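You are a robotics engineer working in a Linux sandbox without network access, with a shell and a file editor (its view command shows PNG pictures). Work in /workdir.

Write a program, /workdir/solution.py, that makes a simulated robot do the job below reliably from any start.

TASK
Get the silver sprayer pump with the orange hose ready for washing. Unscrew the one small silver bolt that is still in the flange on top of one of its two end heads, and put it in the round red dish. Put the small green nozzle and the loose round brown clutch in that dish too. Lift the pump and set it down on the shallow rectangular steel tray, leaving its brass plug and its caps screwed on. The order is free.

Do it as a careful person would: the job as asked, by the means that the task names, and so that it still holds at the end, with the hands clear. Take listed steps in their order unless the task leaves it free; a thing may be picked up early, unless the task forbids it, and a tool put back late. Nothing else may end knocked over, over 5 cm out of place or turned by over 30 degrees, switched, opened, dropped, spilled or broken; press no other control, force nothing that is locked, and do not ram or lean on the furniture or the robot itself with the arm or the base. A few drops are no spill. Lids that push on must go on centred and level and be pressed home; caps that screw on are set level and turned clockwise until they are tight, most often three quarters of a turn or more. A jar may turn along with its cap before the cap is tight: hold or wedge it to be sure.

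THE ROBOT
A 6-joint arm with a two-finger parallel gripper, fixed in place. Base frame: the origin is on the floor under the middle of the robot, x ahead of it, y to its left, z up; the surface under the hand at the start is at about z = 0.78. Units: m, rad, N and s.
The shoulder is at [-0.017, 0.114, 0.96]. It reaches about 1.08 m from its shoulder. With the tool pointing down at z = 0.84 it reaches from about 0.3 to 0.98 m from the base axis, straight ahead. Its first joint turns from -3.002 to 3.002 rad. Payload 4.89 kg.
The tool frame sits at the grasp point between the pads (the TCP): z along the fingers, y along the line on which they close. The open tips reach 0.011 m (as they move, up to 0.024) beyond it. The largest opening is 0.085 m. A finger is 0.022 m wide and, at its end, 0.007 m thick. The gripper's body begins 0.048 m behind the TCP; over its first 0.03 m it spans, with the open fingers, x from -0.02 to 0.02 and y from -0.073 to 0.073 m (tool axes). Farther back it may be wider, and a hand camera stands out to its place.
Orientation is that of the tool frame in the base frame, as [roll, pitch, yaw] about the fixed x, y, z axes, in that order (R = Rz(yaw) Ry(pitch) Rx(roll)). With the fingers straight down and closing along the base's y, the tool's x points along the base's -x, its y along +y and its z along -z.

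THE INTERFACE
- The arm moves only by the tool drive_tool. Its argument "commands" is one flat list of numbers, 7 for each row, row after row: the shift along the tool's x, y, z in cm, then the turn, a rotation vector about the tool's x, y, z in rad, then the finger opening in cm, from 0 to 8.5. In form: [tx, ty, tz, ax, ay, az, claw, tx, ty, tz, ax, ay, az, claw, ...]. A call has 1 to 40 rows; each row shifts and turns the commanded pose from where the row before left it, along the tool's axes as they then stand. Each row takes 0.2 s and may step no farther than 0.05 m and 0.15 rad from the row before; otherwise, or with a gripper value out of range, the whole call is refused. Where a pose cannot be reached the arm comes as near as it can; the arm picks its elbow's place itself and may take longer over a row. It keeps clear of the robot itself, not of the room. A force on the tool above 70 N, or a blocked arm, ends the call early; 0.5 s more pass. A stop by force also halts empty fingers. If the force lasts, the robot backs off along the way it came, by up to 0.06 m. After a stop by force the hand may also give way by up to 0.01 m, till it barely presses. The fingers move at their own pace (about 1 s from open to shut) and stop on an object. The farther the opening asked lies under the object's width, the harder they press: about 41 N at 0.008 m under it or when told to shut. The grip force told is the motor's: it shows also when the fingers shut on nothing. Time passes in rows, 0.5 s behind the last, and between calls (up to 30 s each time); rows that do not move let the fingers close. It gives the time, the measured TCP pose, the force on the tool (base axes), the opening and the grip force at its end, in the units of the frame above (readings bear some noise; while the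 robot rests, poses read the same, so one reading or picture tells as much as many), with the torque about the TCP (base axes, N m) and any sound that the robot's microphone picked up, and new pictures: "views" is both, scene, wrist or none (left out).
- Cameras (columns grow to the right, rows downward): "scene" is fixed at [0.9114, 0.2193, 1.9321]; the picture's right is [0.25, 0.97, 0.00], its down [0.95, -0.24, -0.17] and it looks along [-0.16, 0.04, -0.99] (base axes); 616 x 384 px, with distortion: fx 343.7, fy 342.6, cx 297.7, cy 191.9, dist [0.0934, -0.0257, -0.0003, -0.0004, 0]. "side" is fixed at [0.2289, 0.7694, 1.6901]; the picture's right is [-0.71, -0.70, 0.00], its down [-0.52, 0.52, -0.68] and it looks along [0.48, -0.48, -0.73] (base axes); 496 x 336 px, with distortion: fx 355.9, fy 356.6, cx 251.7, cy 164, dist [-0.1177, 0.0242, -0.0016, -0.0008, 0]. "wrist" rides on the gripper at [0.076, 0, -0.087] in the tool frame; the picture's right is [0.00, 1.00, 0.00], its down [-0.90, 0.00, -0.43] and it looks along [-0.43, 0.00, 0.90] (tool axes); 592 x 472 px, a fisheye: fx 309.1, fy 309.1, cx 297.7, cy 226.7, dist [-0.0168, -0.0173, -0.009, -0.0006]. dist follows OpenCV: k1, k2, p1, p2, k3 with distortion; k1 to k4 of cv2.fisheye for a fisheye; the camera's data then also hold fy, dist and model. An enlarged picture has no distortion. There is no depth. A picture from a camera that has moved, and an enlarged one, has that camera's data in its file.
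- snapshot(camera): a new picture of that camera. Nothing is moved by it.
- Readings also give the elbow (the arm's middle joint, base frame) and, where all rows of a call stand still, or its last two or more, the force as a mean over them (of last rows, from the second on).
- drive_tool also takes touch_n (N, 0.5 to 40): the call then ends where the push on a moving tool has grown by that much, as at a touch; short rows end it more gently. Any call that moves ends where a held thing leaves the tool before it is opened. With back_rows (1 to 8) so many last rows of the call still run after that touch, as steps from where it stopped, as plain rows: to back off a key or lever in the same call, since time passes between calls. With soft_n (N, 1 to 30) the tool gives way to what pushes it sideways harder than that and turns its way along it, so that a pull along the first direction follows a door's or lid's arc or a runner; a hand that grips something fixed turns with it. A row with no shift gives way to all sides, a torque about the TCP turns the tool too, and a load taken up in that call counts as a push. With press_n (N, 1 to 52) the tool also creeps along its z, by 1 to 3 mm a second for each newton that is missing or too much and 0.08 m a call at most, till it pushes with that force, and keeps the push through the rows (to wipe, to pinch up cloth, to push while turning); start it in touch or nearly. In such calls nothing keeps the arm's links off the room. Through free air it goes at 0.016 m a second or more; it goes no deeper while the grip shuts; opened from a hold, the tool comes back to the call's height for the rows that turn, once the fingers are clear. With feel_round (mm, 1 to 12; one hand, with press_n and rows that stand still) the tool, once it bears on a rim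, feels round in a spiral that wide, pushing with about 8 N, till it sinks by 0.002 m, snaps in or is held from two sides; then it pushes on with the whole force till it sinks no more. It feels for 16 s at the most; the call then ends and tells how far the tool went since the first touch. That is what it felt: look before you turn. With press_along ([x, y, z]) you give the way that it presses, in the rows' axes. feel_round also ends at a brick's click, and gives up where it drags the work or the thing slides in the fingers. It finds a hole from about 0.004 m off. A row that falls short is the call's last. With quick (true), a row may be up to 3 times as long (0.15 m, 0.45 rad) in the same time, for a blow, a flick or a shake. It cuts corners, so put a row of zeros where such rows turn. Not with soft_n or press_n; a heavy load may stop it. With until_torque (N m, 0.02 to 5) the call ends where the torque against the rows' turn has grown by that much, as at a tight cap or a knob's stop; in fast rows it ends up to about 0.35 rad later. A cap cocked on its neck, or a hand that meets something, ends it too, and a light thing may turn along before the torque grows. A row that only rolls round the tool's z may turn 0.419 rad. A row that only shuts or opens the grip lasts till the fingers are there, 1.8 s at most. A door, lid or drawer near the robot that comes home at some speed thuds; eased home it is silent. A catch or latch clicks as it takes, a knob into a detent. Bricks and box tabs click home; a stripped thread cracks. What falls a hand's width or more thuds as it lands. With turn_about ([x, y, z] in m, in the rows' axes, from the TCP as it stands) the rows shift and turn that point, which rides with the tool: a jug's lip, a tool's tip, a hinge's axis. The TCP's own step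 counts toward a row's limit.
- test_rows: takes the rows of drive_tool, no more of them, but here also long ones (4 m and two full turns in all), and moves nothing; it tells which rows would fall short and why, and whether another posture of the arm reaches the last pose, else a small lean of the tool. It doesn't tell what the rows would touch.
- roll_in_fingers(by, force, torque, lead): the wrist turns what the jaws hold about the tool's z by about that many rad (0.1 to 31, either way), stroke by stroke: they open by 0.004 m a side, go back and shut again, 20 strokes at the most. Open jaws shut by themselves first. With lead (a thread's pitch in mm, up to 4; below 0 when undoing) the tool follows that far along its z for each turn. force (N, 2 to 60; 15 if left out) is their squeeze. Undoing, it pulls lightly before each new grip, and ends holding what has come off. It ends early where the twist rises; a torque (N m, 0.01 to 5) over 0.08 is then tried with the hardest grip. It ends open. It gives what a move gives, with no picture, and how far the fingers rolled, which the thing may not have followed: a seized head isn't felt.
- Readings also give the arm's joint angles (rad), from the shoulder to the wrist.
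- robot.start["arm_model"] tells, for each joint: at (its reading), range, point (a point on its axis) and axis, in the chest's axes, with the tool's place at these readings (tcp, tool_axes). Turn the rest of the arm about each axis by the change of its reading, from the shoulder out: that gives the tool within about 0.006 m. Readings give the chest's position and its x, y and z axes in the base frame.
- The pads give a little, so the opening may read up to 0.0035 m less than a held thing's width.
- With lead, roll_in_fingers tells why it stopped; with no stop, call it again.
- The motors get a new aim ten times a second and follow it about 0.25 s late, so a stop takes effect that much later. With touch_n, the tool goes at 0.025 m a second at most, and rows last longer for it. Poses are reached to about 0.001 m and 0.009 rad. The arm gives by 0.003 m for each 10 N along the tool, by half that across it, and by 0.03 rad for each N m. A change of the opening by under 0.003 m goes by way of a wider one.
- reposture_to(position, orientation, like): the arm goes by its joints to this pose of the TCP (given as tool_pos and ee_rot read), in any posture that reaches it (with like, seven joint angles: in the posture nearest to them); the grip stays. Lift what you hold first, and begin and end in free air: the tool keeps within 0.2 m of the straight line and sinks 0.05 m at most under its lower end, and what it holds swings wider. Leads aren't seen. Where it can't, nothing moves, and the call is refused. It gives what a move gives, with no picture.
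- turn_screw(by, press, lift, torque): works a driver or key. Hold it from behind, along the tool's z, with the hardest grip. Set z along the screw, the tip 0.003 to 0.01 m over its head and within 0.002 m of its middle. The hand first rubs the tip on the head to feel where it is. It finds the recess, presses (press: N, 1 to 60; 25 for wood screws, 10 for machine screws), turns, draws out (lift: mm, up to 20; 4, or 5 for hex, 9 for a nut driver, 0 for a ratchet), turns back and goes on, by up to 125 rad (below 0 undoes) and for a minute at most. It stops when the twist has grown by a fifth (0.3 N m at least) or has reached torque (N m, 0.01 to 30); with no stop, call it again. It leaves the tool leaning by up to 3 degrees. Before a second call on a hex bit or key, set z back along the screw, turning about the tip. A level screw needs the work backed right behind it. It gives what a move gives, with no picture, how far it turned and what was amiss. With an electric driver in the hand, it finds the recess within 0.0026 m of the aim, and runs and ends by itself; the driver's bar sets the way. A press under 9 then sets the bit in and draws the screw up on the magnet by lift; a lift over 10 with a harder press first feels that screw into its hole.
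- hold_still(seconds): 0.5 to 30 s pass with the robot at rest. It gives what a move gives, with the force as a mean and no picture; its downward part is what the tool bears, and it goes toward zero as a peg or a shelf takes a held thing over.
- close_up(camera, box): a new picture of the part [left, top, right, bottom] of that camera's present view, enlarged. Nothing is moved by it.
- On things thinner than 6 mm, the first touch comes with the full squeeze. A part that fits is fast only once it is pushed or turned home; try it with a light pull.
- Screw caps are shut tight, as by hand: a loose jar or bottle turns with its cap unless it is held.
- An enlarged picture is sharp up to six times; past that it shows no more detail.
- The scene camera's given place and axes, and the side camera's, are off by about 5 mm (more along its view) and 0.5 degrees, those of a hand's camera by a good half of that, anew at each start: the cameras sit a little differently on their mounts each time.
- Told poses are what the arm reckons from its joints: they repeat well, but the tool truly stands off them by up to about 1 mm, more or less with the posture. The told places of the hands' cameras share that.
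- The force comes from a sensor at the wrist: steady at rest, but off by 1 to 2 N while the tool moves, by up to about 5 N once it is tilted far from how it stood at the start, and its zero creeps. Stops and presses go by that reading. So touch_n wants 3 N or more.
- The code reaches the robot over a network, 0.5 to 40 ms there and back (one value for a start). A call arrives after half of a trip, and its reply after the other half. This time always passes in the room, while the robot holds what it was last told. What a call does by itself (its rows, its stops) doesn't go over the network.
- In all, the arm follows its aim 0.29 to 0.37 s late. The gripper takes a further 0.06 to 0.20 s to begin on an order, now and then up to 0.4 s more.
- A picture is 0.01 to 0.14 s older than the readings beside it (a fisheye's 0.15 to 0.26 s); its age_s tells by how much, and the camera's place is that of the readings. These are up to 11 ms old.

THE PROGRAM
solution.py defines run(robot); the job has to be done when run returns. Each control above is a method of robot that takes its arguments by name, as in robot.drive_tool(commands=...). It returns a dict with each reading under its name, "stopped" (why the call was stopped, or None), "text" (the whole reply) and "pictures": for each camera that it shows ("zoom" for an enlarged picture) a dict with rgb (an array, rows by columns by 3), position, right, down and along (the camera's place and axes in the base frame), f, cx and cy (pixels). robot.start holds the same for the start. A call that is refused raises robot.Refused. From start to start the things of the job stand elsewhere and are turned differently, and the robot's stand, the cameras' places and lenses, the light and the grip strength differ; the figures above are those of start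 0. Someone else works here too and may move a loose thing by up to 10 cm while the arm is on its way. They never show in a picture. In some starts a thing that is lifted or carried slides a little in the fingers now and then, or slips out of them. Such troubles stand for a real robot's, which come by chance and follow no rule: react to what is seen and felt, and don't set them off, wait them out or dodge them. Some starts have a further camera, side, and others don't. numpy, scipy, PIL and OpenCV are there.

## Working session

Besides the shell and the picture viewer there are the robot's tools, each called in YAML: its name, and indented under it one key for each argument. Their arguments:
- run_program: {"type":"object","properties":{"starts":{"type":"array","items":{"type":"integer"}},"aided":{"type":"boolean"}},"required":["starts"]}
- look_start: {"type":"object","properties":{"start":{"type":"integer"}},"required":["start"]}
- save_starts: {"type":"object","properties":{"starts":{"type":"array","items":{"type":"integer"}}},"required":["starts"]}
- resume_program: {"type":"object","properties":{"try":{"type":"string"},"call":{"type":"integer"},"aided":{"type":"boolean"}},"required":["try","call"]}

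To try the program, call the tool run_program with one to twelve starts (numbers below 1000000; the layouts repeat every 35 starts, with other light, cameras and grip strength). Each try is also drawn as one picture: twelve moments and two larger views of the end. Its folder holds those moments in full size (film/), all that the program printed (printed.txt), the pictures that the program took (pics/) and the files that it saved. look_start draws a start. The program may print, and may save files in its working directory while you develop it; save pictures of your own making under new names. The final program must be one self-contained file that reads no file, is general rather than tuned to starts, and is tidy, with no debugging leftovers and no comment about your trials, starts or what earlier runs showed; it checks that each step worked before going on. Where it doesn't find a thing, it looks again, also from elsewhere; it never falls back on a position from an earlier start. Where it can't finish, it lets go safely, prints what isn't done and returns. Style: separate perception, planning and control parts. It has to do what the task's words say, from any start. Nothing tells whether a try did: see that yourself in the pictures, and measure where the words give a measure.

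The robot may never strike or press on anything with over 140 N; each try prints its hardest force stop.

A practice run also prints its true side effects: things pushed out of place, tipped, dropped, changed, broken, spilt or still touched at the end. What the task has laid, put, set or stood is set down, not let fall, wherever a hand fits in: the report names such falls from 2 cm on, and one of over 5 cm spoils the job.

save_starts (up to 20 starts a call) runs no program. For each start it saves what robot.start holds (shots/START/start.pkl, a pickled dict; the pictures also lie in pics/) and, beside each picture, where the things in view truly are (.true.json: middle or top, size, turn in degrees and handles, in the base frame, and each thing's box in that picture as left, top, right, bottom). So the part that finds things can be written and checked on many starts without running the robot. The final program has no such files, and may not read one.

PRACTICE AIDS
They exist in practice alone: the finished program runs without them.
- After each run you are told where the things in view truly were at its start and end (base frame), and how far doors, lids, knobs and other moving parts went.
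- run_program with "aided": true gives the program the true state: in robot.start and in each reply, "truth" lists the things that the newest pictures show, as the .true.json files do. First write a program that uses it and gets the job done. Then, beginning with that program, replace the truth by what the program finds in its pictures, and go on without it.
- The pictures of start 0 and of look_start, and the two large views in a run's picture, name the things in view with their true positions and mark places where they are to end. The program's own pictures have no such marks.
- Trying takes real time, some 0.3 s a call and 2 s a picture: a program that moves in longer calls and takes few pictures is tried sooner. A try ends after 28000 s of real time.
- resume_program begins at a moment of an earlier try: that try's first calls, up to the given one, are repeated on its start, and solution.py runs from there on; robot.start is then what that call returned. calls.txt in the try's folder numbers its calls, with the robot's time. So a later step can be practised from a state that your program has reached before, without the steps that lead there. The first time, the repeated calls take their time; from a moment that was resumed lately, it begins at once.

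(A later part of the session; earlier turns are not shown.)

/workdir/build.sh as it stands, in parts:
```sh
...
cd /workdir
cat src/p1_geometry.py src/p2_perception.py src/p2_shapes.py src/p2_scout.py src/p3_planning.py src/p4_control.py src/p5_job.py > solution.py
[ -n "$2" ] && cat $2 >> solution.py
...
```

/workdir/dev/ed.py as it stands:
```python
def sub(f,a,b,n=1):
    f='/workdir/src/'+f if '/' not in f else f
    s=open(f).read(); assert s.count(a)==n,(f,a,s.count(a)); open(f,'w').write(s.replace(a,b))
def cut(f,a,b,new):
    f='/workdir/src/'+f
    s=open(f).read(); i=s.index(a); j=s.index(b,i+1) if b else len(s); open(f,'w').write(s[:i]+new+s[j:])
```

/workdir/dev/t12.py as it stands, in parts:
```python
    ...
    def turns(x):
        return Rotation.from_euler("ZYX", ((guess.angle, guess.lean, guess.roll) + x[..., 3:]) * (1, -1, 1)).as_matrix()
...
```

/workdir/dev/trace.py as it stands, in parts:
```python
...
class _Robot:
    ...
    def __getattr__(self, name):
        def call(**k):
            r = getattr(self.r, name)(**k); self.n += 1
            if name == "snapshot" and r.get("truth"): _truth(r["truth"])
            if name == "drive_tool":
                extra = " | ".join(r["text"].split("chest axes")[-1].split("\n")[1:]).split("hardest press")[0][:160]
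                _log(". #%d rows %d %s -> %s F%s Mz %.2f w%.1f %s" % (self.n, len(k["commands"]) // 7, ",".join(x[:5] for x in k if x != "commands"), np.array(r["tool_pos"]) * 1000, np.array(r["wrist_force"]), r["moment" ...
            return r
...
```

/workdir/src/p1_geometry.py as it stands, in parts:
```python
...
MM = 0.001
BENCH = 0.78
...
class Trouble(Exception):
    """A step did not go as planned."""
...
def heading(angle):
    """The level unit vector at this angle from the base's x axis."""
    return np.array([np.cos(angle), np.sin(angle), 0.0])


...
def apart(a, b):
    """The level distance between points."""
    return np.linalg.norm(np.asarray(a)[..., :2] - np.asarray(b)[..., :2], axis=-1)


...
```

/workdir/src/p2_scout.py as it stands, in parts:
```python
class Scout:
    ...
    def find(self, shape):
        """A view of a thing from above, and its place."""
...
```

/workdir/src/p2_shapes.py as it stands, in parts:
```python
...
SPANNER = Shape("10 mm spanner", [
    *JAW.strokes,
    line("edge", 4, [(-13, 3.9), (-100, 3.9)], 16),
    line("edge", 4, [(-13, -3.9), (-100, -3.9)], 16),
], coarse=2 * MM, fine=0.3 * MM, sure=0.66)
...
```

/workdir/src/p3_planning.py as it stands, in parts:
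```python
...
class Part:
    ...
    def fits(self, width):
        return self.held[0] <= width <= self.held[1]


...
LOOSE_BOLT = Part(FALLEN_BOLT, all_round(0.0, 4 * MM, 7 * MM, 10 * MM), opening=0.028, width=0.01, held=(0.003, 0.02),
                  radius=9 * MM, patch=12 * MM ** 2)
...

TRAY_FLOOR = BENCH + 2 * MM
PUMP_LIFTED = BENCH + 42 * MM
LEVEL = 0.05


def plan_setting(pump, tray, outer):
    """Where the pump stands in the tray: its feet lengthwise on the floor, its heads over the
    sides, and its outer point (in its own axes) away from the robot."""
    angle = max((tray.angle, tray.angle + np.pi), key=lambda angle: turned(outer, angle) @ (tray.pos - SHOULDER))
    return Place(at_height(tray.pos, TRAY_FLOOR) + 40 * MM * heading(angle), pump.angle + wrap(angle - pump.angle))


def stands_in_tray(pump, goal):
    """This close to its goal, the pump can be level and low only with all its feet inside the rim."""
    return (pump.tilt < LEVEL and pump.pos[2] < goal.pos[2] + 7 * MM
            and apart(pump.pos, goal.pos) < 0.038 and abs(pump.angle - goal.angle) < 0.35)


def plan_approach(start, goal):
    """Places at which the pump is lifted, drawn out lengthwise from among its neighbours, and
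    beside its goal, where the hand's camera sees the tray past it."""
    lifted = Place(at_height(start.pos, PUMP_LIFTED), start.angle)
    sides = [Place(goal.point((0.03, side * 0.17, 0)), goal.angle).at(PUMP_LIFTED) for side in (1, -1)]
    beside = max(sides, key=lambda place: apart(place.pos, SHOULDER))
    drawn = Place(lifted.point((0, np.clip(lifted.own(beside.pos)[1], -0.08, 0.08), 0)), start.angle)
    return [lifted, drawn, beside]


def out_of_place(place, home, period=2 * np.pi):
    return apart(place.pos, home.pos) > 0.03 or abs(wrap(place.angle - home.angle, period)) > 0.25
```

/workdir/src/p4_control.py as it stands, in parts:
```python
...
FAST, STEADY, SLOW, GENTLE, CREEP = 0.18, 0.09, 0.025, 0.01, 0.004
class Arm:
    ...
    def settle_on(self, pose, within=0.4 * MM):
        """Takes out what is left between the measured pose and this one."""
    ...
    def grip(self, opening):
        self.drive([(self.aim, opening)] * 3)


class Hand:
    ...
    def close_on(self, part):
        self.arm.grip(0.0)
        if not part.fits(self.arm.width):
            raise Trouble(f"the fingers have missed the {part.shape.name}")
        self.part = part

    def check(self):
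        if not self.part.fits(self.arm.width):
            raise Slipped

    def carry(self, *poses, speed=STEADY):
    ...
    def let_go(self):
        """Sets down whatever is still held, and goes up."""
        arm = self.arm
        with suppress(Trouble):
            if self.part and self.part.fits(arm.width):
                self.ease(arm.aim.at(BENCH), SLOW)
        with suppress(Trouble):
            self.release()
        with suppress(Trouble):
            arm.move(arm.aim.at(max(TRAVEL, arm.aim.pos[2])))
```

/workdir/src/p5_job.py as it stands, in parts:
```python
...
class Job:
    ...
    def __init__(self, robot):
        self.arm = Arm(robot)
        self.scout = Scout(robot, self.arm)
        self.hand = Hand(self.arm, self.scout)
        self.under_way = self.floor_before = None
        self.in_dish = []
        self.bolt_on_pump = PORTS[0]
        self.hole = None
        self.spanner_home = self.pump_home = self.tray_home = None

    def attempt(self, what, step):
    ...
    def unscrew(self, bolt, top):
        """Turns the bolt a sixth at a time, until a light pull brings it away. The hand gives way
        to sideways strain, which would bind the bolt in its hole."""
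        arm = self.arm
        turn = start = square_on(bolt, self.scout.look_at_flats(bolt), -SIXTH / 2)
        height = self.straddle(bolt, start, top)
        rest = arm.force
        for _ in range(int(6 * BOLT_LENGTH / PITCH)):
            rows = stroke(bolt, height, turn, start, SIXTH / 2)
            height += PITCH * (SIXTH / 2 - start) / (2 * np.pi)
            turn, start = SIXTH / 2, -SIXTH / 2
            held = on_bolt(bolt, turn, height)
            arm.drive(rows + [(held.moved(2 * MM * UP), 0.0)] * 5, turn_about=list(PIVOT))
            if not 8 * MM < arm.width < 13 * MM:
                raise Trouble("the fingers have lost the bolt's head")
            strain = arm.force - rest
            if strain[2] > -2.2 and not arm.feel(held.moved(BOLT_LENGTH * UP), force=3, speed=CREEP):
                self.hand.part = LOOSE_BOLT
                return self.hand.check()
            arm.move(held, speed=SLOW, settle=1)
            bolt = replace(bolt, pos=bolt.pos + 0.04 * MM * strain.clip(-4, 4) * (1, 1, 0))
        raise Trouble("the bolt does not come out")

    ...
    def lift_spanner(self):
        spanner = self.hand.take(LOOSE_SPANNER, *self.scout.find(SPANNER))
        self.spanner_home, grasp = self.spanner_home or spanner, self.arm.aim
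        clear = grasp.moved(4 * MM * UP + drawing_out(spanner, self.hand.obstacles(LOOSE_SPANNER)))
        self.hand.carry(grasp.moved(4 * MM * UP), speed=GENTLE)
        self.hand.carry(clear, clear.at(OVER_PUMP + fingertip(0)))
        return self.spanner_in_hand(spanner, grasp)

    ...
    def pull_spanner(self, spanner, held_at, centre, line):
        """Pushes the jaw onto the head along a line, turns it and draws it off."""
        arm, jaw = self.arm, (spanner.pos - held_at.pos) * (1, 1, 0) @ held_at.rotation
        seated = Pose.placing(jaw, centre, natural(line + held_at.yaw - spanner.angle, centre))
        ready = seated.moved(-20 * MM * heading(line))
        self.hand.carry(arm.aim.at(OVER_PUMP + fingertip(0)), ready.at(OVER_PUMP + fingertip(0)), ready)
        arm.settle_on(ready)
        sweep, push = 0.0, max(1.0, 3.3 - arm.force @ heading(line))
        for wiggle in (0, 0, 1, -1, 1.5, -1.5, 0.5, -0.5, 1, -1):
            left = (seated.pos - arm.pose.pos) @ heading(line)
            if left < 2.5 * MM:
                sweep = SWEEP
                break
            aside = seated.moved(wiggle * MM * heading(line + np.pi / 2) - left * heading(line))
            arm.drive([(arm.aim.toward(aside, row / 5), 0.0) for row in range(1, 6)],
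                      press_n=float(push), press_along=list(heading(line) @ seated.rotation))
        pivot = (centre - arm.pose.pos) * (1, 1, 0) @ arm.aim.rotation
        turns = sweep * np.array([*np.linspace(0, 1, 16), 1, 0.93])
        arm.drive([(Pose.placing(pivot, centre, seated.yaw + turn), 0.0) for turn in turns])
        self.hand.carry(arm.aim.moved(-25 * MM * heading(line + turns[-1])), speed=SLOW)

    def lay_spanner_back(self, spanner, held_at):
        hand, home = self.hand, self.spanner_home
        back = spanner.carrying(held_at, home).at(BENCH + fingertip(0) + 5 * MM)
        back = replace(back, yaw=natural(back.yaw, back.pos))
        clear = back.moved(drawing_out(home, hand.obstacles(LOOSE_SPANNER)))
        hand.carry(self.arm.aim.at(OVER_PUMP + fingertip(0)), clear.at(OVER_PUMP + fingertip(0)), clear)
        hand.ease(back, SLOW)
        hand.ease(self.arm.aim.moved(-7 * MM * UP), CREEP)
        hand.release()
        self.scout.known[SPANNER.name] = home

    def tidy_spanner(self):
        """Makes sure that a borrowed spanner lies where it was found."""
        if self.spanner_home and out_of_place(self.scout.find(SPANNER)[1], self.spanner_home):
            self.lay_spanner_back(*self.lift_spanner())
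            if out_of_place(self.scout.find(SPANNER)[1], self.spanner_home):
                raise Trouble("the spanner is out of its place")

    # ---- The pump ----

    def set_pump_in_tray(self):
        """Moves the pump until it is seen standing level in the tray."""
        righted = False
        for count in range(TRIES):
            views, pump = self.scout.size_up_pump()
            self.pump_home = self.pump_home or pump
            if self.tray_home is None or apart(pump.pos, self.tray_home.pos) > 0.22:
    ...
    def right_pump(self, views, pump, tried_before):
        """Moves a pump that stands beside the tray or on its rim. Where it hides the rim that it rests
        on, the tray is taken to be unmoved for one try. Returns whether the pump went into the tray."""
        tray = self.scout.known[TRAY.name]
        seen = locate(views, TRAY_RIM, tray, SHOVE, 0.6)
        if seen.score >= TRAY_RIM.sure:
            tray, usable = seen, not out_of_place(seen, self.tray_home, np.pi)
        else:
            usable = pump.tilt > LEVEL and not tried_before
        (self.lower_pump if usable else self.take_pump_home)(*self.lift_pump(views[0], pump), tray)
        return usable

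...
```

```bash
cd /workdir && cp -r src src_039 && python3 - <<'E'
exec(open('/workdir/dev/ed.py').read())
# pump
sub('p3_planning.py','''TRAY_FLOOR = BENCH + 2 * MM
PUMP_LIFTED = BENCH + 42 * MM
LEVEL = 0.05
''','''TRAY_FLOOR = BENCH + 1 * MM
PUMP_LIFTED = BENCH + 42 * MM
''')
sub('p3_planning.py','+ 40 * MM * heading(angle)','+ 37 * MM * heading(angle)')
cut('p3_planning.py','def stands_in_tray','def plan_approach','''def propped_up(pump):
    """Whether the pump rests on something higher than the tray's floor."""
    return pump.tilt > 0.06 or pump.pos[2] > TRAY_FLOOR + 3 * MM


def stands_in_tray(pump, goal):
    """This close to its goal, the pump can be level and low only with all its feet inside the rim."""
    return not propped_up(pump) and apart(pump.pos, goal.pos) < 0.038 and abs(pump.angle - goal.angle) < 0.35


''')
sub('p5_job.py','usable = pump.tilt > LEVEL and not tried_before','usable = propped_up(pump) and not tried_before')
# light grip
sub('p4_control.py','''    def check(self):
        if not self.part.fits(self.arm.width):
            raise Slipped
''','''    def relax(self):
        """Eases the grip on a small thing, which would be flung if it slipped from a hard squeeze."""
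        self.check()
        if self.part.radius < 15 * MM:
            self.arm.grip(self.arm.width - 2 * MM)

    @property
    def holding(self):
        return self.part and self.part.fits(self.arm.width) and self.arm.reading["finger_force"] > 1.0

    def check(self):
        if not self.holding:
            raise Slipped
''')
sub('p4_control.py','''            raise Trouble(f"the fingers have missed the {part.shape.name}")
        self.part = part
''','''            raise Trouble(f"the fingers have missed the {part.shape.name}")
        self.part = part
        self.relax()
''')
sub('p4_control.py','''            if self.part and self.part.fits(arm.width):
''','''            if self.holding:
''')
sub('p5_job.py','''                self.hand.part = LOOSE_BOLT
                return self.hand.check()
''','''                self.hand.part = LOOSE_BOLT
                return self.hand.relax()
''')
sub('p5_job.py','''        arm.settle_on(ready)
''','''        arm.grip(0.0)
        arm.settle_on(ready)
''')
sub('p5_job.py','''heading(line + turns[-1])), speed=SLOW)
''','''heading(line + turns[-1])), speed=SLOW)
        self.hand.relax()
''')
sub('p5_job.py','''        self.spanner_home, grasp = self.spanner_home or spanner, self.arm.aim
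''','''        self.spanner_home, self.spanner_laid, grasp = self.spanner_home or spanner, False, self.arm.aim
''')
sub('p5_job.py','''        self.scout.known[SPANNER.name] = home
''','''        self.scout.known[SPANNER.name], self.spanner_laid = home, True
''')
sub('p5_job.py','''        self.hole = None
''','''        self.hole = None
        self.spanner_laid = True
''')
cut('p5_job.py','    def tidy_spanner','    # ---- The pump','''    def tidy_spanner(self):
        """Makes sure that a borrowed spanner has been laid down where it was found."""
        if not self.spanner_laid or self.spanner_astray():
            self.lay_spanner_back(*self.lift_spanner())
            if self.spanner_astray():
                raise Trouble("the spanner is out of its place")

    def spanner_astray(self):
        return self.spanner_home and out_of_place(self.scout.find(SPANNER)[1], self.spanner_home)

''')
sub('/workdir/dev/trace.py','''F%s Mz %.2f w%.1f %s" % (''','''F%s Mz %.2f w%.1f g%.0f %s" % (''')
sub('/workdir/dev/trace.py','''r["grip_width"] * 1000, (r''','''r["grip_width"] * 1000, r["finger_force"], (r''')
E
grep -n "LEVEL" src/*; ./build.sh dev
```

```text
(no output)
```

run_program:
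  starts: [57,58,59,60,61,62,63,64,65,66]

```text
start 57: the program ran to its end; ended at 1058 s after 456 calls; force stops 0; side effects: none; picture: runs/040_start57/film.png
truly, at the start (base frame, m): green nozzle middle [0.644, 0.36, 0.784], turned -158.0 degrees; red tank lid middle [1.047, 0.022, 0.794], turned -121.0 degrees; sprayer pump middle [0.77, 0.475, 0.825], turned -82.0 degrees; steel parts tray middle [0.45, 0.23, 0.791], turned -90.0 degrees; loose clutch middle [0.646, 0.32, 0.785], turned -90.0 degrees; green screwdriver middle [0.755, -0.314, 0.941], turned -58.0 degrees; long T-spanner middle [0.702, -0.014, 0.796], turned 16.0 degrees; cleaning brush middle [0.806, -0.295, 0.94], turned 122.0 degrees; 4.5 mm T-handle hex key middle [0.666, -0.032, 0.785], turned -80.0 degrees; small screwdriver middle [0.595, 0.049, 0.786], turned 162.0 degrees; 24 mm spanner middle [0.48, -0.372, 0.787], turned -88.0 degrees; 19 mm plug spanner middle [0.834, -0.258, 0.945], turned -59.0 degrees; tool tray middle [0.831, -0.285, 0.942], turned -58.0 degrees; 3 mm T-handle hex key middle [0.714, -0.048, 0.787], turned -117.0 degrees; yellow screwdriver middle [0.888, -0.24, 0.943], turned -59.0 degrees; 12 mm spanner middle [0.868, -0.253, 0.938], turned -58.0 degrees
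truly, at the end (base frame, m): green nozzle middle [1.068, 0.023, 0.788], turned 144.0 degrees; red tank lid middle [1.047, 0.022, 0.794], turned -121.0 degrees; right head's rear bolt hole middle [0.571, 0.284, 0.85], turned -1.0 degrees; sprayer pump middle [0.449, 0.228, 0.827], turned -1.0 degrees; steel parts tray middle [0.45, 0.23, 0.791], turned -90.0 degrees; loose clutch middle [1.014, 0.022, 0.799], turned -68.0 degrees; drain plug middle [0.45, 0.282, 0.866], turned -1.0 degrees; clutch drum middle [0.448, 0.151, 0.829], turned to 0.0 degrees (shut 0.0, open 360.0); grease cup middle [0.355, 0.222, 0.835], turned 179.0 degrees; grease cup middle [0.543, 0.22, 0.835], turned 179.0 degrees; oil cap middle [0.45, 0.316, 0.829], turned -1.0 degrees; small screwdriver middle [0.595, 0.049, 0.786], turned 162.0 degrees; 4.5 mm T-handle hex key middle [0.666, -0.032, 0.785], turned -80.0 degrees; blue rag middle [0.72, 0.067, 0.793]; long T-spanner middle [0.702, -0.014, 0.796], turned 16.0 degrees; 10 mm spanner middle [0.728, 0.331, 0.783], turned -92.0 degrees
truly, parts that move: clutch drum turns from 0 (shut) to 360 (open) degrees: 0 at the start, 0 to 0.1 on the way, 0 at the end; clutch rotor turns from 0 (shut) to 360 (open) degrees: 0 at the start, 0 to 0 on the way, 0 at the end; primer bulb slides from 0 (shut) to 6 (open) mm: -0 at the start, -0 to -0 on the way, -0 at the end; choke lever turns from 0 (shut) to 60 (open) degrees: 0 at the start, 0 to 0 on the way, -0 at the end; clutch rotor turns from 0 (shut) to 360 (open) degrees: 0 at the start, 0 to 0 on the way, 0 at the end; clutch rotor turns from 0 (shut) to 360 (open) degrees: -0 at the start, -0 to -0 on the way, -0 at the end

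start 58: the program ran to its end; ended at 849 s after 385 calls; force stops 0; side effects: none; picture: runs/040_start58/film.png
truly, at the start (base frame, m): green nozzle middle [0.644, 0.41, 0.784], turned -158.0 degrees; red tank lid middle [0.965, 0.075, 0.794], turned -92.0 degrees; sprayer pump middle [0.77, 0.525, 0.825], turned -82.0 degrees; steel parts tray middle [0.45, 0.28, 0.791], turned -90.0 degrees; loose clutch middle [0.646, 0.37, 0.785], turned -90.0 degrees; green screwdriver middle [0.755, -0.264, 0.941], turned -58.0 degrees; cleaning brush middle [0.806, -0.245, 0.94], turned 122.0 degrees; 19 mm plug spanner middle [0.834, -0.208, 0.945], turned -59.0 degrees; tool tray middle [0.831, -0.235, 0.942], turned -58.0 degrees; yellow screwdriver middle [0.888, -0.19, 0.943], turned -59.0 degrees; 12 mm spanner middle [0.868, -0.203, 0.938], turned -58.0 degrees; teal screwdriver middle [0.906, -0.177, 0.943], turned -57.0 degrees; long T-spanner middle [0.702, 0.036, 0.796], turned 16.0 degrees; 24 mm spanner middle [0.48, -0.322, 0.787], turned -88.0 degrees; 4.5 mm T-handle hex key middle [0.666, 0.018, 0.785], turned -80.0 degrees; 3 mm T-handle hex key middle [0.714, 0.002, 0.787], turned -117.0 degrees
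truly, at the end (base frame, m): green nozzle middle [0.999, 0.046, 0.788], turned 141.0 degrees; red tank lid middle [0.965, 0.075, 0.794], turned -92.0 degrees; right head's rear bolt hole middle [0.571, 0.338, 0.85], turned -1.0 degrees; sprayer pump middle [0.449, 0.282, 0.827], turned -1.0 degrees; steel parts tray middle [0.45, 0.279, 0.791], turned -90.0 degrees; loose clutch middle [0.967, 0.076, 0.797], turned -165.0 degrees; drain plug middle [0.45, 0.336, 0.866], turned -1.0 degrees; clutch drum middle [0.448, 0.204, 0.829], turned to -0.0 degrees (shut 0.0, open 360.0); grease cup middle [0.355, 0.275, 0.835], turned 179.0 degrees; grease cup middle [0.543, 0.273, 0.835], turned 179.0 degrees; oil cap middle [0.45, 0.369, 0.829], turned -1.0 degrees; small screwdriver middle [0.595, 0.099, 0.786], turned 162.0 degrees; 4.5 mm T-handle hex key middle [0.666, 0.018, 0.785], turned -80.0 degrees; blue rag middle [0.72, 0.117, 0.793]; long T-spanner middle [0.702, 0.036, 0.796], turned 16.0 degrees; 10 mm spanner middle [0.729, 0.384, 0.783], turned -92.0 degrees
truly, parts that move: clutch drum turns from 0 (shut) to 360 (open) degrees: 0 at the start, -0.1 to 0 on the way, -0 at the end; clutch rotor turns from 0 (shut) to 360 (open) degrees: 0 at the start, 0 to 0 on the way, 0 at the end; primer bulb slides from 0 (shut) to 6 (open) mm: -0 at the start, -0 to -0 on the way, -0 at the end; clutch rotor turns from 0 (shut) to 360 (open) degrees: 0 at the start, 0 to 0 on the way, 0 at the end; clutch rotor turns from 0 (shut) to 360 (open) degrees: -0 at the start, -0 to -0 on the way, -0 at the end

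start 59: the program ran to its end; ended at 722 s after 336 calls; force stops 0; side effects: none; picture: runs/040_start59/film.png
truly, at the start (base frame, m): red tank lid middle [1.038, 0.021, 0.794], turned -33.0 degrees; sprayer pump middle [0.769, 0.475, 0.825], turned -82.0 degrees; steel parts tray middle [0.45, 0.23, 0.791], turned -90.0 degrees; loose clutch middle [0.646, 0.321, 0.785], turned -90.0 degrees; short T-spanner middle [0.544, 0.51, 0.786], turned 18.0 degrees; clutch rotor middle [0.425, 0.675, 0.84], turned to -0.0 degrees (shut 0.0, open 360.0); clutch drum middle [0.693, 0.464, 0.825], turned to 0.0 degrees (shut 0.0, open 360.0); stripped engine middle [0.451, 0.697, 0.844], turned -90.0 degrees
truly, at the end (base frame, m): green nozzle middle [1.003, -0.019, 0.788], turned 144.0 degrees; red tank lid middle [1.038, 0.021, 0.794], turned -33.0 degrees; right head's rear bolt hole middle [0.57, 0.286, 0.85], turned 0.0 degrees; sprayer pump middle [0.449, 0.229, 0.827], turned 0.0 degrees; steel parts tray middle [0.449, 0.23, 0.791], turned -90.0 degrees; loose clutch middle [1.016, 0.035, 0.798], turned -108.0 degrees; drain plug middle [0.449, 0.283, 0.866], turned 0.0 degrees; clutch drum middle [0.449, 0.151, 0.829], turned to -0.1 degrees (shut 0.0, open 360.0); grease cup middle [0.355, 0.221, 0.835], turned 180.0 degrees; grease cup middle [0.543, 0.221, 0.835], turned 180.0 degrees; oil cap middle [0.45, 0.316, 0.829], turned 0.0 degrees; small screwdriver middle [0.595, 0.049, 0.786], turned 162.0 degrees; 4.5 mm T-handle hex key middle [0.666, -0.032, 0.785], turned -80.0 degrees; blue rag middle [0.72, 0.067, 0.793]; long T-spanner middle [0.702, -0.014, 0.796], turned 16.0 degrees; 10 mm spanner middle [0.729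, 0.332, 0.783], turned -92.0 degrees
truly, parts that move: clutch rotor turns from 0 (shut) to 360 (open) degrees: -0 at the start, -0 to -0 on the way, 0 at the end; clutch drum turns from 0 (shut) to 360 (open) degrees: 0 at the start, -0.1 to 0.1 on the way, -0.1 at the end; choke lever turns from 0 (shut) to 60 (open) degrees: -0 at the start, -0 to -0 on the way, -0 at the end; primer bulb slides from 0 (shut) to 6 (open) mm: -0 at the start, -0 to -0 on the way, -0 at the end
While trying to put the clutch in the dish: the fingers have missed the clutch.

start 60: the program ran to its end; ended at 623 s after 269 calls; force stops 0; side effects: none; picture: runs/040_start60/film.png
truly, at the start (base frame, m): green nozzle middle [0.644, 0.31, 0.784], turned -158.0 degrees; red tank lid middle [0.996, -0.032, 0.794], turned 123.0 degrees; sprayer pump middle [0.769, 0.425, 0.825], turned -82.0 degrees; steel parts tray middle [0.45, 0.18, 0.791], turned -90.0 degrees; loose clutch middle [0.646, 0.271, 0.785], turned -90.0 degrees; small screwdriver middle [0.595, -0.001, 0.786], turned 162.0 degrees; 4.5 mm T-handle hex key middle [0.666, -0.082, 0.785], turned -80.0 degrees; long T-spanner middle [0.702, -0.064, 0.796], turned 16.0 degrees; blue rag middle [0.72, 0.017, 0.793]; 3 mm T-handle hex key middle [0.714, -0.098, 0.787], turned -117.0 degrees; 4 mm T-handle hex key middle [0.794, -0.059, 0.785], turned -86.0 degrees; steel pin middle [0.8, -0.016, 0.789], turned -172.0 degrees; 3 mm T-handle hex key middle [0.822, -0.08, 0.787], turned -98.0 degrees; 10 mm spanner middle [0.729, 0.283, 0.783], turned -92.0 degrees; grease cup middle [0.775, 0.331, 0.833], turned 98.0 degrees; green screwdriver middle [0.755, -0.364, 0.941], turned -58.0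 degrees
truly, at the end (base frame, m): green nozzle middle [0.949, -0.032, 0.788], turned 162.0 degrees; red tank lid middle [0.996, -0.032, 0.794], turned 123.0 degrees; right head's rear bolt hole middle [0.572, 0.239, 0.851], turned 0.0 degrees; sprayer pump middle [0.451, 0.183, 0.826], turned 0.0 degrees; steel parts tray middle [0.45, 0.18, 0.791], turned -90.0 degrees; loose clutch middle [0.996, -0.03, 0.796], turned -173.0 degrees; drain plug middle [0.451, 0.237, 0.866], turned 0.0 degrees; clutch drum middle [0.45, 0.106, 0.826], turned to 0.0 degrees (shut 0.0, open 360.0); grease cup middle [0.357, 0.176, 0.834], turned 180.0 degrees; grease cup middle [0.545, 0.175, 0.834], turned 180.0 degrees; oil cap middle [0.452, 0.271, 0.83], turned 0.0 degrees; small screwdriver middle [0.595, -0.001, 0.786], turned 162.0 degrees; 4.5 mm T-handle hex key middle [0.666, -0.082, 0.785], turned -80.0 degrees; blue rag middle [0.72, 0.017, 0.793]; long T-spanner middle [0.702, -0.064, 0.796], turned 16.0 degrees; 10 mm spanner middle [0.729, 0.283, 0.783], turned -92.0 degrees
truly, parts that move: clutch drum turns from 0 (shut) to 360 (open) degrees: 0 at the start, 0 to 0 on the way, 0 at the end; clutch rotor turns from 0 (shut) to 360 (open) degrees: 0 at the start, 0 to 0 on the way, 0 at the end; primer bulb slides from 0 (shut) to 6 (open) mm: -0 at the start, -0 to -0 on the way, -0 at the end; choke lever turns from 0 (shut) to 60 (open) degrees: 0 at the start, 0 to 0 on the way, 0 at the end

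start 61: the program ran to its end; ended at 766 s after 359 calls; force stops 0; side effects: none; picture: runs/040_start61/film.png
truly, at the start (base frame, m): green nozzle middle [0.644, 0.36, 0.784], turned -158.0 degrees; red tank lid middle [0.981, 0.02, 0.794], turned -65.0 degrees; sprayer pump middle [0.769, 0.475, 0.825], turned -82.0 degrees; steel parts tray middle [0.45, 0.23, 0.791], turned -90.0 degrees; loose clutch middle [0.646, 0.321, 0.785], turned -90.0 degrees; small screwdriver middle [0.595, 0.049, 0.786], turned 162.0 degrees; long T-spanner middle [0.702, -0.014, 0.796], turned 16.0 degrees; 4.5 mm T-handle hex key middle [0.666, -0.032, 0.785], turned -80.0 degrees; green screwdriver middle [0.755, -0.314, 0.941], turned -58.0 degrees; 3 mm T-handle hex key middle [0.714, -0.048, 0.787], turned -117.0 degrees; blue rag middle [0.72, 0.067, 0.793]; cleaning brush middle [0.806, -0.294, 0.94], turned 122.0 degrees; 24 mm spanner middle [0.48, -0.372, 0.787], turned -88.0 degrees; 19 mm plug spanner middle [0.834, -0.258, 0.945], turned -59.0 degrees; 4 mm T-handle hex key middle [0.794, -0.009, 0.785], turned -86.0 degrees; steel pin middle [0.8, 0.034, 0.789], turned -172.0 degrees
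truly, at the end (base frame, m): red tank lid middle [0.981, 0.02, 0.794], turned -65.0 degrees; right head's rear bolt hole middle [0.57, 0.287, 0.85], turned 0.0 degrees; sprayer pump middle [0.449, 0.23, 0.827], turned 0.0 degrees; steel parts tray middle [0.449, 0.229, 0.791], turned -90.0 degrees; loose clutch middle [0.982, 0.022, 0.797], turned -126.0 degrees; drain plug middle [0.449, 0.284, 0.866], turned 0.0 degrees; clutch drum middle [0.449, 0.152, 0.829], turned to -0.0 degrees (shut 0.0, open 360.0); grease cup middle [0.355, 0.222, 0.835], turned 180.0 degrees; grease cup middle [0.543, 0.222, 0.835], turned 180.0 degrees; oil cap middle [0.45, 0.317, 0.829], turned 0.0 degrees; small screwdriver middle [0.595, 0.049, 0.786], turned 162.0 degrees; 4.5 mm T-handle hex key middle [0.666, -0.032, 0.785], turned -80.0 degrees; blue rag middle [0.72, 0.067, 0.793]; long T-spanner middle [0.702, -0.014, 0.796], turned 16.0 degrees; 10 mm spanner middle [0.728, 0.333, 0.783], turned -92.0 degrees; short T-spanner middle [0.544, 0.51, 0.786], turned 18.0 degrees
truly, parts that move: clutch drum turns from 0 (shut) to 360 (open) degrees: 0 at the start, -0.3 to 0 on the way, -0 at the end; clutch rotor turns from 0 (shut) to 360 (open) degrees: 0 at the start, 0 to 0 on the way, 0 at the end; primer bulb slides from 0 (shut) to 6 (open) mm: -0 at the start, -0 to -0 on the way, -0 at the end; clutch rotor turns from 0 (shut) to 360 (open) degrees: 0 at the start, 0 to 0 on the way, 0 at the end; clutch rotor turns from 0 (shut) to 360 (open) degrees: -0 at the start, -0 to -0 on the way, -0 at the end; choke lever turns from 0 (shut) to 60 (open) degrees: -0 at the start, -0 to -0 on the way, 0 at the end; clutch rotor turns from 0 (shut) to 360 (open) degrees: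 -0 at the start, -0 to -0 on the way, -0 at the end
While trying to put the clutch in the dish: the fingers have missed the clutch.
While trying to set the pump in the tray: what the fingers held has slipped out.

start 62: the program ran to its end; ended at 1283 s after 630 calls; force stops 0; side effects: none; picture: runs/040_start62/film.png
truly, at the start (base frame, m): green nozzle middle [0.644, 0.36, 0.784], turned -158.0 degrees; red tank lid middle [0.999, 0.022, 0.794], turned 47.0 degrees; sprayer pump middle [0.77, 0.475, 0.825], turned -82.0 degrees; steel parts tray middle [0.45, 0.23, 0.791], turned -90.0 degrees; loose clutch middle [0.646, 0.32, 0.785], turned -90.0 degrees; short T-spanner middle [0.544, 0.51, 0.786], turned 18.0 degrees; clutch drum middle [0.693, 0.464, 0.825], turned to 0.0 degrees (shut 0.0, open 360.0); 10 mm spanner middle [0.729, 0.332, 0.783], turned -92.0 degrees; small screwdriver middle [0.595, 0.049, 0.786], turned 162.0 degrees; clutch rotor middle [0.425, 0.675, 0.84], turned to -0.0 degrees (shut 0.0, open 360.0); grease cup middle [0.775, 0.381, 0.833], turned 98.0 degrees; stripped engine middle [0.451, 0.697, 0.844], turned -90.0 degrees
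truly, at the end (base frame, m): green nozzle middle [0.978, 0.062, 0.788], turned 140.0 degrees; red tank lid middle [0.999, 0.022, 0.794], turned 47.0 degrees; right head's rear bolt hole middle [0.569, 0.291, 0.851], turned 1.0 degrees; sprayer pump middle [0.449, 0.232, 0.826], turned 1.0 degrees; steel parts tray middle [0.45, 0.23, 0.791], turned -90.0 degrees; loose clutch middle [0.996, 0.022, 0.797], turned -168.0 degrees; drain plug middle [0.448, 0.286, 0.866], turned 1.0 degrees; clutch drum middle [0.45, 0.155, 0.826], turned to -0.0 degrees (shut 0.0, open 360.0); grease cup middle [0.355, 0.224, 0.834], turned -179.0 degrees; grease cup middle [0.543, 0.226, 0.834], turned -179.0 degrees; oil cap middle [0.448, 0.32, 0.83], turned 1.0 degrees; small screwdriver middle [0.595, 0.049, 0.786], turned 162.0 degrees; 4.5 mm T-handle hex key middle [0.666, -0.032, 0.785], turned -80.0 degrees; blue rag middle [0.72, 0.067, 0.793]; long T-spanner middle [0.702, -0.014, 0.796], turned 16.0 degrees; 10 mm spanner middle [0.729, 0.333, 0.783], turned -92.0 degrees
truly, parts that move: clutch drum turns from 0 (shut) to 360 (open) degrees: 0 at the start, 0 to 0 on the way, -0 at the end; clutch rotor turns from 0 (shut) to 360 (open) degrees: -0 at the start, -0 to -0 on the way, 0 at the end; primer bulb slides from 0 (shut) to 6 (open) mm: -0 at the start, -0 to -0 on the way, -0 at the end; choke lever turns from 0 (shut) to 60 (open) degrees: 0 at the start, 0 to 0 on the way, -0 at the end
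While trying to set the pump in the tray: what the fingers held has slipped out.
While trying to unscrew the bolt and put it in the dish: what the fingers held has slipped out.
While trying to unscrew the bolt and put it in the dish: what the fingers held has slipped out.
While trying to unscrew the bolt and put it in the dish: what the fingers held has slipped out.
While trying to unscrew the bolt and put it in the dish: what the fingers held has slipped out.
While trying to unscrew the bolt and put it in the dish: what the fingers held has slipped out.

start 63: the program ran to its end; ended at 686 s after 306 calls; force stops 0; side effects: none; picture: runs/040_start63/film.png
truly, at the start (base frame, m): green nozzle middle [0.644, 0.31, 0.784], turned -158.0 degrees; red tank lid middle [0.856, 0.164, 0.794], turned 1.0 degrees; sprayer pump middle [0.77, 0.425, 0.825], turned -82.0 degrees; steel parts tray middle [0.45, 0.18, 0.791], turned -90.0 degrees; loose clutch middle [0.646, 0.27, 0.785], turned -90.0 degrees; small screwdriver middle [0.595, -0.001, 0.786], turned 162.0 degrees; 10 mm spanner middle [0.729, 0.282, 0.783], turned -92.0 degrees; blue rag middle [0.72, 0.017, 0.793]; grease cup middle [0.775, 0.331, 0.833], turned 98.0 degrees; clutch drum middle [0.693, 0.414, 0.825], turned to 0.0 degrees (shut 0.0, open 360.0); 4.5 mm T-handle hex key middle [0.666, -0.082, 0.785], turned -80.0 degrees; stubby screw middle [0.808, 0.167, 0.789], turned -149.0 degrees; short T-spanner middle [0.544, 0.46, 0.786], turned 18.0 degrees; long T-spanner middle [0.702, -0.064, 0.796], turned 16.0 degrees; head bolt middle [0.843, 0.313, 0.853], turned -82.0 degrees; head bolt middle [0.817, 0.146, 0.789], turned -16.0 degrees
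truly, at the end (base frame, m): green nozzle middle [0.904, 0.165, 0.788], turned 173.0 degrees; red tank lid middle [0.856, 0.164, 0.794], turned 1.0 degrees; right head's rear bolt hole middle [0.57, 0.24, 0.851], turned 0.0 degrees; sprayer pump middle [0.449, 0.184, 0.826], turned 0.0 degrees; steel parts tray middle [0.45, 0.18, 0.791], turned -90.0 degrees; loose clutch middle [0.854, 0.168, 0.796], turned -158.0 degrees; drain plug middle [0.449, 0.237, 0.866], turned 0.0 degrees; clutch drum middle [0.448, 0.107, 0.826], turned to 0.0 degrees (shut 0.0, open 360.0); grease cup middle [0.355, 0.177, 0.834], turned 180.0 degrees; grease cup middle [0.543, 0.176, 0.834], turned 180.0 degrees; oil cap middle [0.449, 0.271, 0.83], turned 0.0 degrees; small screwdriver middle [0.595, -0.001, 0.786], turned 162.0 degrees; 4.5 mm T-handle hex key middle [0.666, -0.082, 0.785], turned -80.0 degrees; blue rag middle [0.72, 0.017, 0.793]; long T-spanner middle [0.702, -0.064, 0.796], turned 16.0 degrees; 10 mm spanner middle [0.729, 0.282, 0.783], turned -92.0 degrees
truly, parts that move: clutch drum turns from 0 (shut) to 360 (open) degrees: 0 at the start, 0 to 0 on the way, 0 at the end; clutch rotor turns from 0 (shut) to 360 (open) degrees: 0 at the start, 0 to 0 on the way, -0 at the end

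start 64: the program ran to its end; ended at 725 s after 332 calls; force stops 0; side effects: none; picture: runs/040_start64/film.png
truly, at the start (base frame, m): green nozzle middle [0.644, 0.36, 0.784], turned -158.0 degrees; red tank lid middle [0.992, 0.002, 0.794], turned -105.0 degrees; sprayer pump middle [0.77, 0.475, 0.825], turned -82.0 degrees; steel parts tray middle [0.45, 0.23, 0.791], turned -90.0 degrees; loose clutch middle [0.646, 0.32, 0.785], turned -90.0 degrees; short T-spanner middle [0.544, 0.51, 0.786], turned 18.0 degrees; clutch drum middle [0.693, 0.464, 0.825], turned to 0.0 degrees (shut 0.0, open 360.0); clutch rotor middle [0.425, 0.675, 0.84], turned to -0.0 degrees (shut 0.0, open 360.0); stripped engine middle [0.451, 0.697, 0.844], turned -90.0 degrees
truly, at the end (base frame, m): green nozzle middle [0.947, 0.02, 0.788], turned 124.0 degrees; red tank lid middle [0.992, 0.002, 0.794], turned -105.0 degrees; right head's rear bolt hole middle [0.57, 0.289, 0.851], turned 0.0 degrees; sprayer pump middle [0.448, 0.232, 0.826], turned 0.0 degrees; steel parts tray middle [0.45, 0.23, 0.791], turned -90.0 degrees; loose clutch middle [1.004, -0.004, 0.795], turned -121.0 degrees; drain plug middle [0.449, 0.286, 0.866], turned 0.0 degrees; clutch drum middle [0.448, 0.155, 0.826], turned to 0.0 degrees (shut 0.0, open 360.0); grease cup middle [0.354, 0.226, 0.834], turned 180.0 degrees; grease cup middle [0.542, 0.224, 0.834], turned 180.0 degrees; oil cap middle [0.449, 0.32, 0.83], turned 0.0 degrees; small screwdriver middle [0.595, 0.049, 0.786], turned 162.0 degrees; 4.5 mm T-handle hex key middle [0.666, -0.032, 0.785], turned -80.0 degrees; blue rag middle [0.72, 0.067, 0.793]; long T-spanner middle [0.702, -0.014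, 0.796], turned 16.0 degrees; 10 mm spanner middle [0.727, 0.331, 0.783], turned -92.0 degrees
truly, parts that move: clutch drum turns from 0 (shut) to 360 (open) degrees: 0 at the start, 0 to 0 on the way, 0 at the end; clutch rotor turns from 0 (shut) to 360 (open) degrees: -0 at the start, -0 to -0 on the way, 0 at the end; primer bulb slides from 0 (shut) to 6 (open) mm: -0 at the start, -0 to -0 on the way, -0 at the end; clutch rotor turns from 0 (shut) to 360 (open) degrees: 0 at the start, 0 to 0 on the way, 0 at the end; clutch rotor turns from 0 (shut) to 360 (open) degrees: -0 at the start, -0 to -0 on the way, -0 at the end
While trying to put the clutch in the dish: the clutch is no longer where it was.

start 65: the program ran to its end; ended at 775 s after 351 calls; force stops 0; side effects: none; picture: runs/040_start65/film.png
truly, at the start (base frame, m): green nozzle middle [0.644, 0.41, 0.784], turned -158.0 degrees; red tank lid middle [1.028, 0.061, 0.794], turned -154.0 degrees; sprayer pump middle [0.77, 0.525, 0.825], turned -82.0 degrees; steel parts tray middle [0.45, 0.28, 0.791], turned -90.0 degrees; loose clutch middle [0.646, 0.37, 0.785], turned -90.0 degrees; short T-spanner middle [0.544, 0.56, 0.786], turned 18.0 degrees; small screwdriver middle [0.595, 0.099, 0.786], turned 162.0 degrees; clutch drum middle [0.693, 0.514, 0.825], turned to 0.0 degrees (shut 0.0, open 360.0)
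truly, at the end (base frame, m): green nozzle middle [0.977, 0.048, 0.788], turned 114.0 degrees; red tank lid middle [1.028, 0.06, 0.794], turned -154.0 degrees; right head's rear bolt hole middle [0.57, 0.34, 0.851], turned -1.0 degrees; sprayer pump middle [0.448, 0.283, 0.826], turned -1.0 degrees; steel parts tray middle [0.45, 0.28, 0.791], turned -90.0 degrees; loose clutch middle [1.013, 0.034, 0.794], turned -70.0 degrees; drain plug middle [0.449, 0.337, 0.866], turned -1.0 degrees; clutch drum middle [0.447, 0.206, 0.826], turned to -0.0 degrees (shut 0.0, open 360.0); grease cup middle [0.354, 0.277, 0.834], turned 179.0 degrees; grease cup middle [0.542, 0.275, 0.834], turned 179.0 degrees; oil cap middle [0.449, 0.371, 0.83], turned -1.0 degrees; small screwdriver middle [0.595, 0.099, 0.786], turned 162.0 degrees; 4.5 mm T-handle hex key middle [0.666, 0.018, 0.785], turned -80.0 degrees; blue rag middle [0.72, 0.117, 0.793]; long T-spanner middle [0.702, 0.036, 0.796], turned 16.0 degrees; 10 mm spanner middle [0.73, 0.382, 0.783], turned -92.0 degrees
truly, parts that move: clutch drum turns from 0 (shut) to 360 (open) degrees: 0 at the start, 0 to 0 on the way, -0 at the end; clutch rotor turns from 0 (shut) to 360 (open) degrees: 0 at the start, 0 to 0 on the way, -0 at the end; primer bulb slides from 0 (shut) to 6 (open) mm: -0 at the start, -0 to -0 on the way, -0 at the end
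While trying to unscrew the bolt and put it in the dish: the bolt is not seen in the dish.
While trying to unscrew the bolt and put it in the dish: the bolt is nowhere to be seen.

start 66: the program ran to its end; ended at 700 s after 313 calls; force stops 0; side effects: none; picture: runs/040_start66/film.png
truly, at the start (base frame, m): green nozzle middle [0.644, 0.36, 0.784], turned -158.0 degrees; red tank lid middle [1.004, 0.019, 0.794], turned 143.0 degrees; sprayer pump middle [0.77, 0.475, 0.825], turned -82.0 degrees; steel parts tray middle [0.45, 0.23, 0.791], turned -90.0 degrees; loose clutch middle [0.646, 0.32, 0.785], turned -90.0 degrees; small screwdriver middle [0.595, 0.049, 0.786], turned 162.0 degrees; 4.5 mm T-handle hex key middle [0.666, -0.032, 0.785], turned -80.0 degrees; long T-spanner middle [0.702, -0.014, 0.796], turned 16.0 degrees; blue rag middle [0.72, 0.067, 0.793]; 3 mm T-handle hex key middle [0.714, -0.048, 0.787], turned -117.0 degrees; 4 mm T-handle hex key middle [0.794, -0.009, 0.785], turned -86.0 degrees; steel pin middle [0.8, 0.034, 0.789], turned -172.0 degrees; 3 mm T-handle hex key middle [0.822, -0.03, 0.787], turned -98.0 degrees; green screwdriver middle [0.755, -0.314, 0.941], turned -58.0 degrees; 10 mm spanner middle [0.729, 0.332, 0.783], turned -92.0 degrees; yellow screwdriver middle [0.888, -0.24, 0.943], turned -59.0 degrees
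truly, at the end (base frame, m): green nozzle middle [0.964, 0.037, 0.788], turned 144.0 degrees; red tank lid middle [1.004, 0.019, 0.794], turned 143.0 degrees; right head's rear bolt hole middle [0.57, 0.287, 0.85], turned -1.0 degrees; sprayer pump middle [0.448, 0.231, 0.827], turned -1.0 degrees; steel parts tray middle [0.45, 0.23, 0.791], turned -90.0 degrees; loose clutch middle [1.004, 0.02, 0.797], turned -171.0 degrees; drain plug middle [0.449, 0.285, 0.866], turned -1.0 degrees; clutch drum middle [0.447, 0.154, 0.829], turned to 0.0 degrees (shut 0.0, open 360.0); grease cup middle [0.354, 0.225, 0.835], turned 179.0 degrees; grease cup middle [0.542, 0.222, 0.835], turned 179.0 degrees; oil cap middle [0.45, 0.319, 0.829], turned -1.0 degrees; small screwdriver middle [0.595, 0.049, 0.786], turned 162.0 degrees; 4.5 mm T-handle hex key middle [0.666, -0.032, 0.785], turned -80.0 degrees; blue rag middle [0.72, 0.067, 0.793]; long T-spanner middle [0.702, -0.014, 0.796], turned 16.0 degrees; 10 mm spanner middle [0.727, 0.333, 0.783], turned -92.0 degrees
truly, parts that move: clutch drum turns from 0 (shut) to 360 (open) degrees: 0 at the start, 0 to 0.2 on the way, 0 at the end; clutch rotor turns from 0 (shut) to 360 (open) degrees: 0 at the start, 0 to 0 on the way, 0 at the end; primer bulb slides from 0 (shut) to 6 (open) mm: -0 at the start, -0 to -0 on the way, -0 at the end
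```

```bash
cd /workdir; cat dev/dishes.py; python3 dev/dishes.py 040_start57 040_start58 040_start59 040_start60 040_start61 040_start62 040_start63 040_start64 040_start65 040_start66; awk '/> unscrew/{f=1} f' runs/040_start65/log.txt | grep -v ' \. #\|locate\|setting' | cut -c1-140 | head -70
```

```text
import sys,re,glob
exec(open('/workdir/dev/core.py').read())
rows=[]
for run in sys.argv[1:]:
    L=open('/workdir/runs/%s/log.txt'%run).read()
    m=re.findall(r'locate V(\d+) dish P\([^)]*\) 0.008 0.3 -> P\(([-\d.]+) ([-\d.]+)',L)
    part=L[:L.index('> take_bolt_out')]
    k=len(re.findall(r'locate V(\d+) dish P\([^)]*\) 0.008 0.3',part))
    ims=[]
    for n,x,y in (m[k-1],m[-1]):
        v=load(run,int(n)); im=grid(v,Place(np.array([float(x),float(y),780])*MM),0.79,(-90,90),(-90,90),0.45,0)
        cv2.putText(im,run[4:]+' V'+n,(3,14),0,0.5,(0,255,255),1); ims.append(im)
    rows.append(np.vstack(ims))
while len(rows)>4 and len(rows)%4: rows.append(np.zeros_like(rows[0]))
cv2.imwrite('/workdir/v/a.png',np.vstack([np.hstack(rows[i:i+4]) for i in range(0,len(rows),4)]))
 385.1    > unscrew  P(569.8 339.4 780.3 a89.5 s0.30) 0.8864
 392.0     > straddle  P(569.8 339.4 780.3 a89.5 s0.30) 0.1112 0.8864
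 402.1     straddle -> 0.8818 
 638.6  fetch -> 0.0374 
 638.6  > lay_in_dish  bolt P(1027.4 61.0 780.0 a0.0 s0.76)  0.0374
 638.6   plan_release bolt P(1027.4 61.0 780.0 a0.0 s0.76)  arr -> T(997.1 90.4 823.6 y-36.5 l11.5) 
 654.0   > release 
 657.6  > find  dish
 660.9  find -> [V81 P(1027.2 61.4 780.0 a0.0 s0.73)] 
 660.9  area_changed   -> 5e-06 
 660.9 ! put_in_dish Trouble('the bolt is not seen in the dish')
 660.9 > let_go 
 660.9  > release 
 665.9 > put_in_dish  bolt
 665.9  > find  dish
 667.2  find -> [V83 P(1027.2 60.8 780.0 a0.0 s0.75)] 
 667.2  area_changed   -> 7e-06 
 667.2  > fetch  bolt P(1027.2 60.8 780.0 a0.0 s0.75)
 667.2   > study_flanges 
 667.2    > find  pump
 672.9    find -> [V85 P(449.1 318.5 780.0 a88.9 s0.51)] 
 690.8    fit_mount [[arr V88 P(569.3 318.3 780.0 a0.0 s0.62) [   0.  -121.1    0. ]] [arr V89 P(327.5 320.5 780.0 a0.0 s0.74) [  0.  121.1 
 690.8   study_flanges -> [P(448.6 319.4 780.0 a89.5 s0.51) P(569.5 297.6 780.0 a-90.5 s-0.56)] 
 690.8   > find_fallen  bolt [[[569.8 339.4 862. ] 0.01] [[1027.2   60.8  808. ] 0.076]]
 696.4    newcomers V74 V94 [1027.4   61.   780. ] -> [] 
 702.1    newcomers V75 V95 [1027.4   61.   780. ] -> [] 
 707.4    newcomers V73 V96 [798.6 200.2 780. ] -> [] 
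 712.9    newcomers V76 V97 [798.6 200.2 780. ] -> [] 
 717.8    newcomers V72 V98 [569.8 339.4 780. ] -> [[588.1 349.9 780. ]] 
 724.4    newcomers V77 V99 [569.8 339.4 780. ] -> [[551.4 344.4 780. ]] 
 724.4   ! find_fallen Trouble('the bolt is nowhere to be seen')
 724.4  ! fetch Trouble('the bolt is nowhere to be seen')
 724.4 ! put_in_dish Trouble('the bolt is nowhere to be seen')
 724.4 > let_go 
 724.4  > release 
 728.7 > put_in_dish  bolt
 728.7  > find  dish
 735.0  find -> [V100 P(1026.8 60.2 780.0 a0.0 s0.76)] 
 735.0  area_changed   -> 1.6e-05 
 735.0 > tidy_spanner 
 735.0  > spanner_astray 
 735.0   > find  10 mm spanner
 738.9   find -> [V102 P(726.7 316.7 780.0 a-91.9 s0.84)] 
 738.9  spanner_astray -> False 
 738.9 > set_pump_in_tray 
 738.9  > size_up_pump 
 738.9   > find  pump
 745.1   find -> [V104 P(448.6 318.3 780.0 a89.1 s0.56)] 
 768.3   fit_in_space [V106 V107 V108] pump P(448.6 318.3 780.0 a89.1 s0.56) 0.02 0.3 0.002 -> P(448.6 317.7 780.0 a89.6 l-0.2 r0.1 s0.45) (
 768.3  size_up_pump -> [[V106 V107 V108] P(448.6 317.7 780.0 a89.6 l-0.2 r0.1 s0.45)] 
 768.3 > let_go 
 768.3  > release 
```

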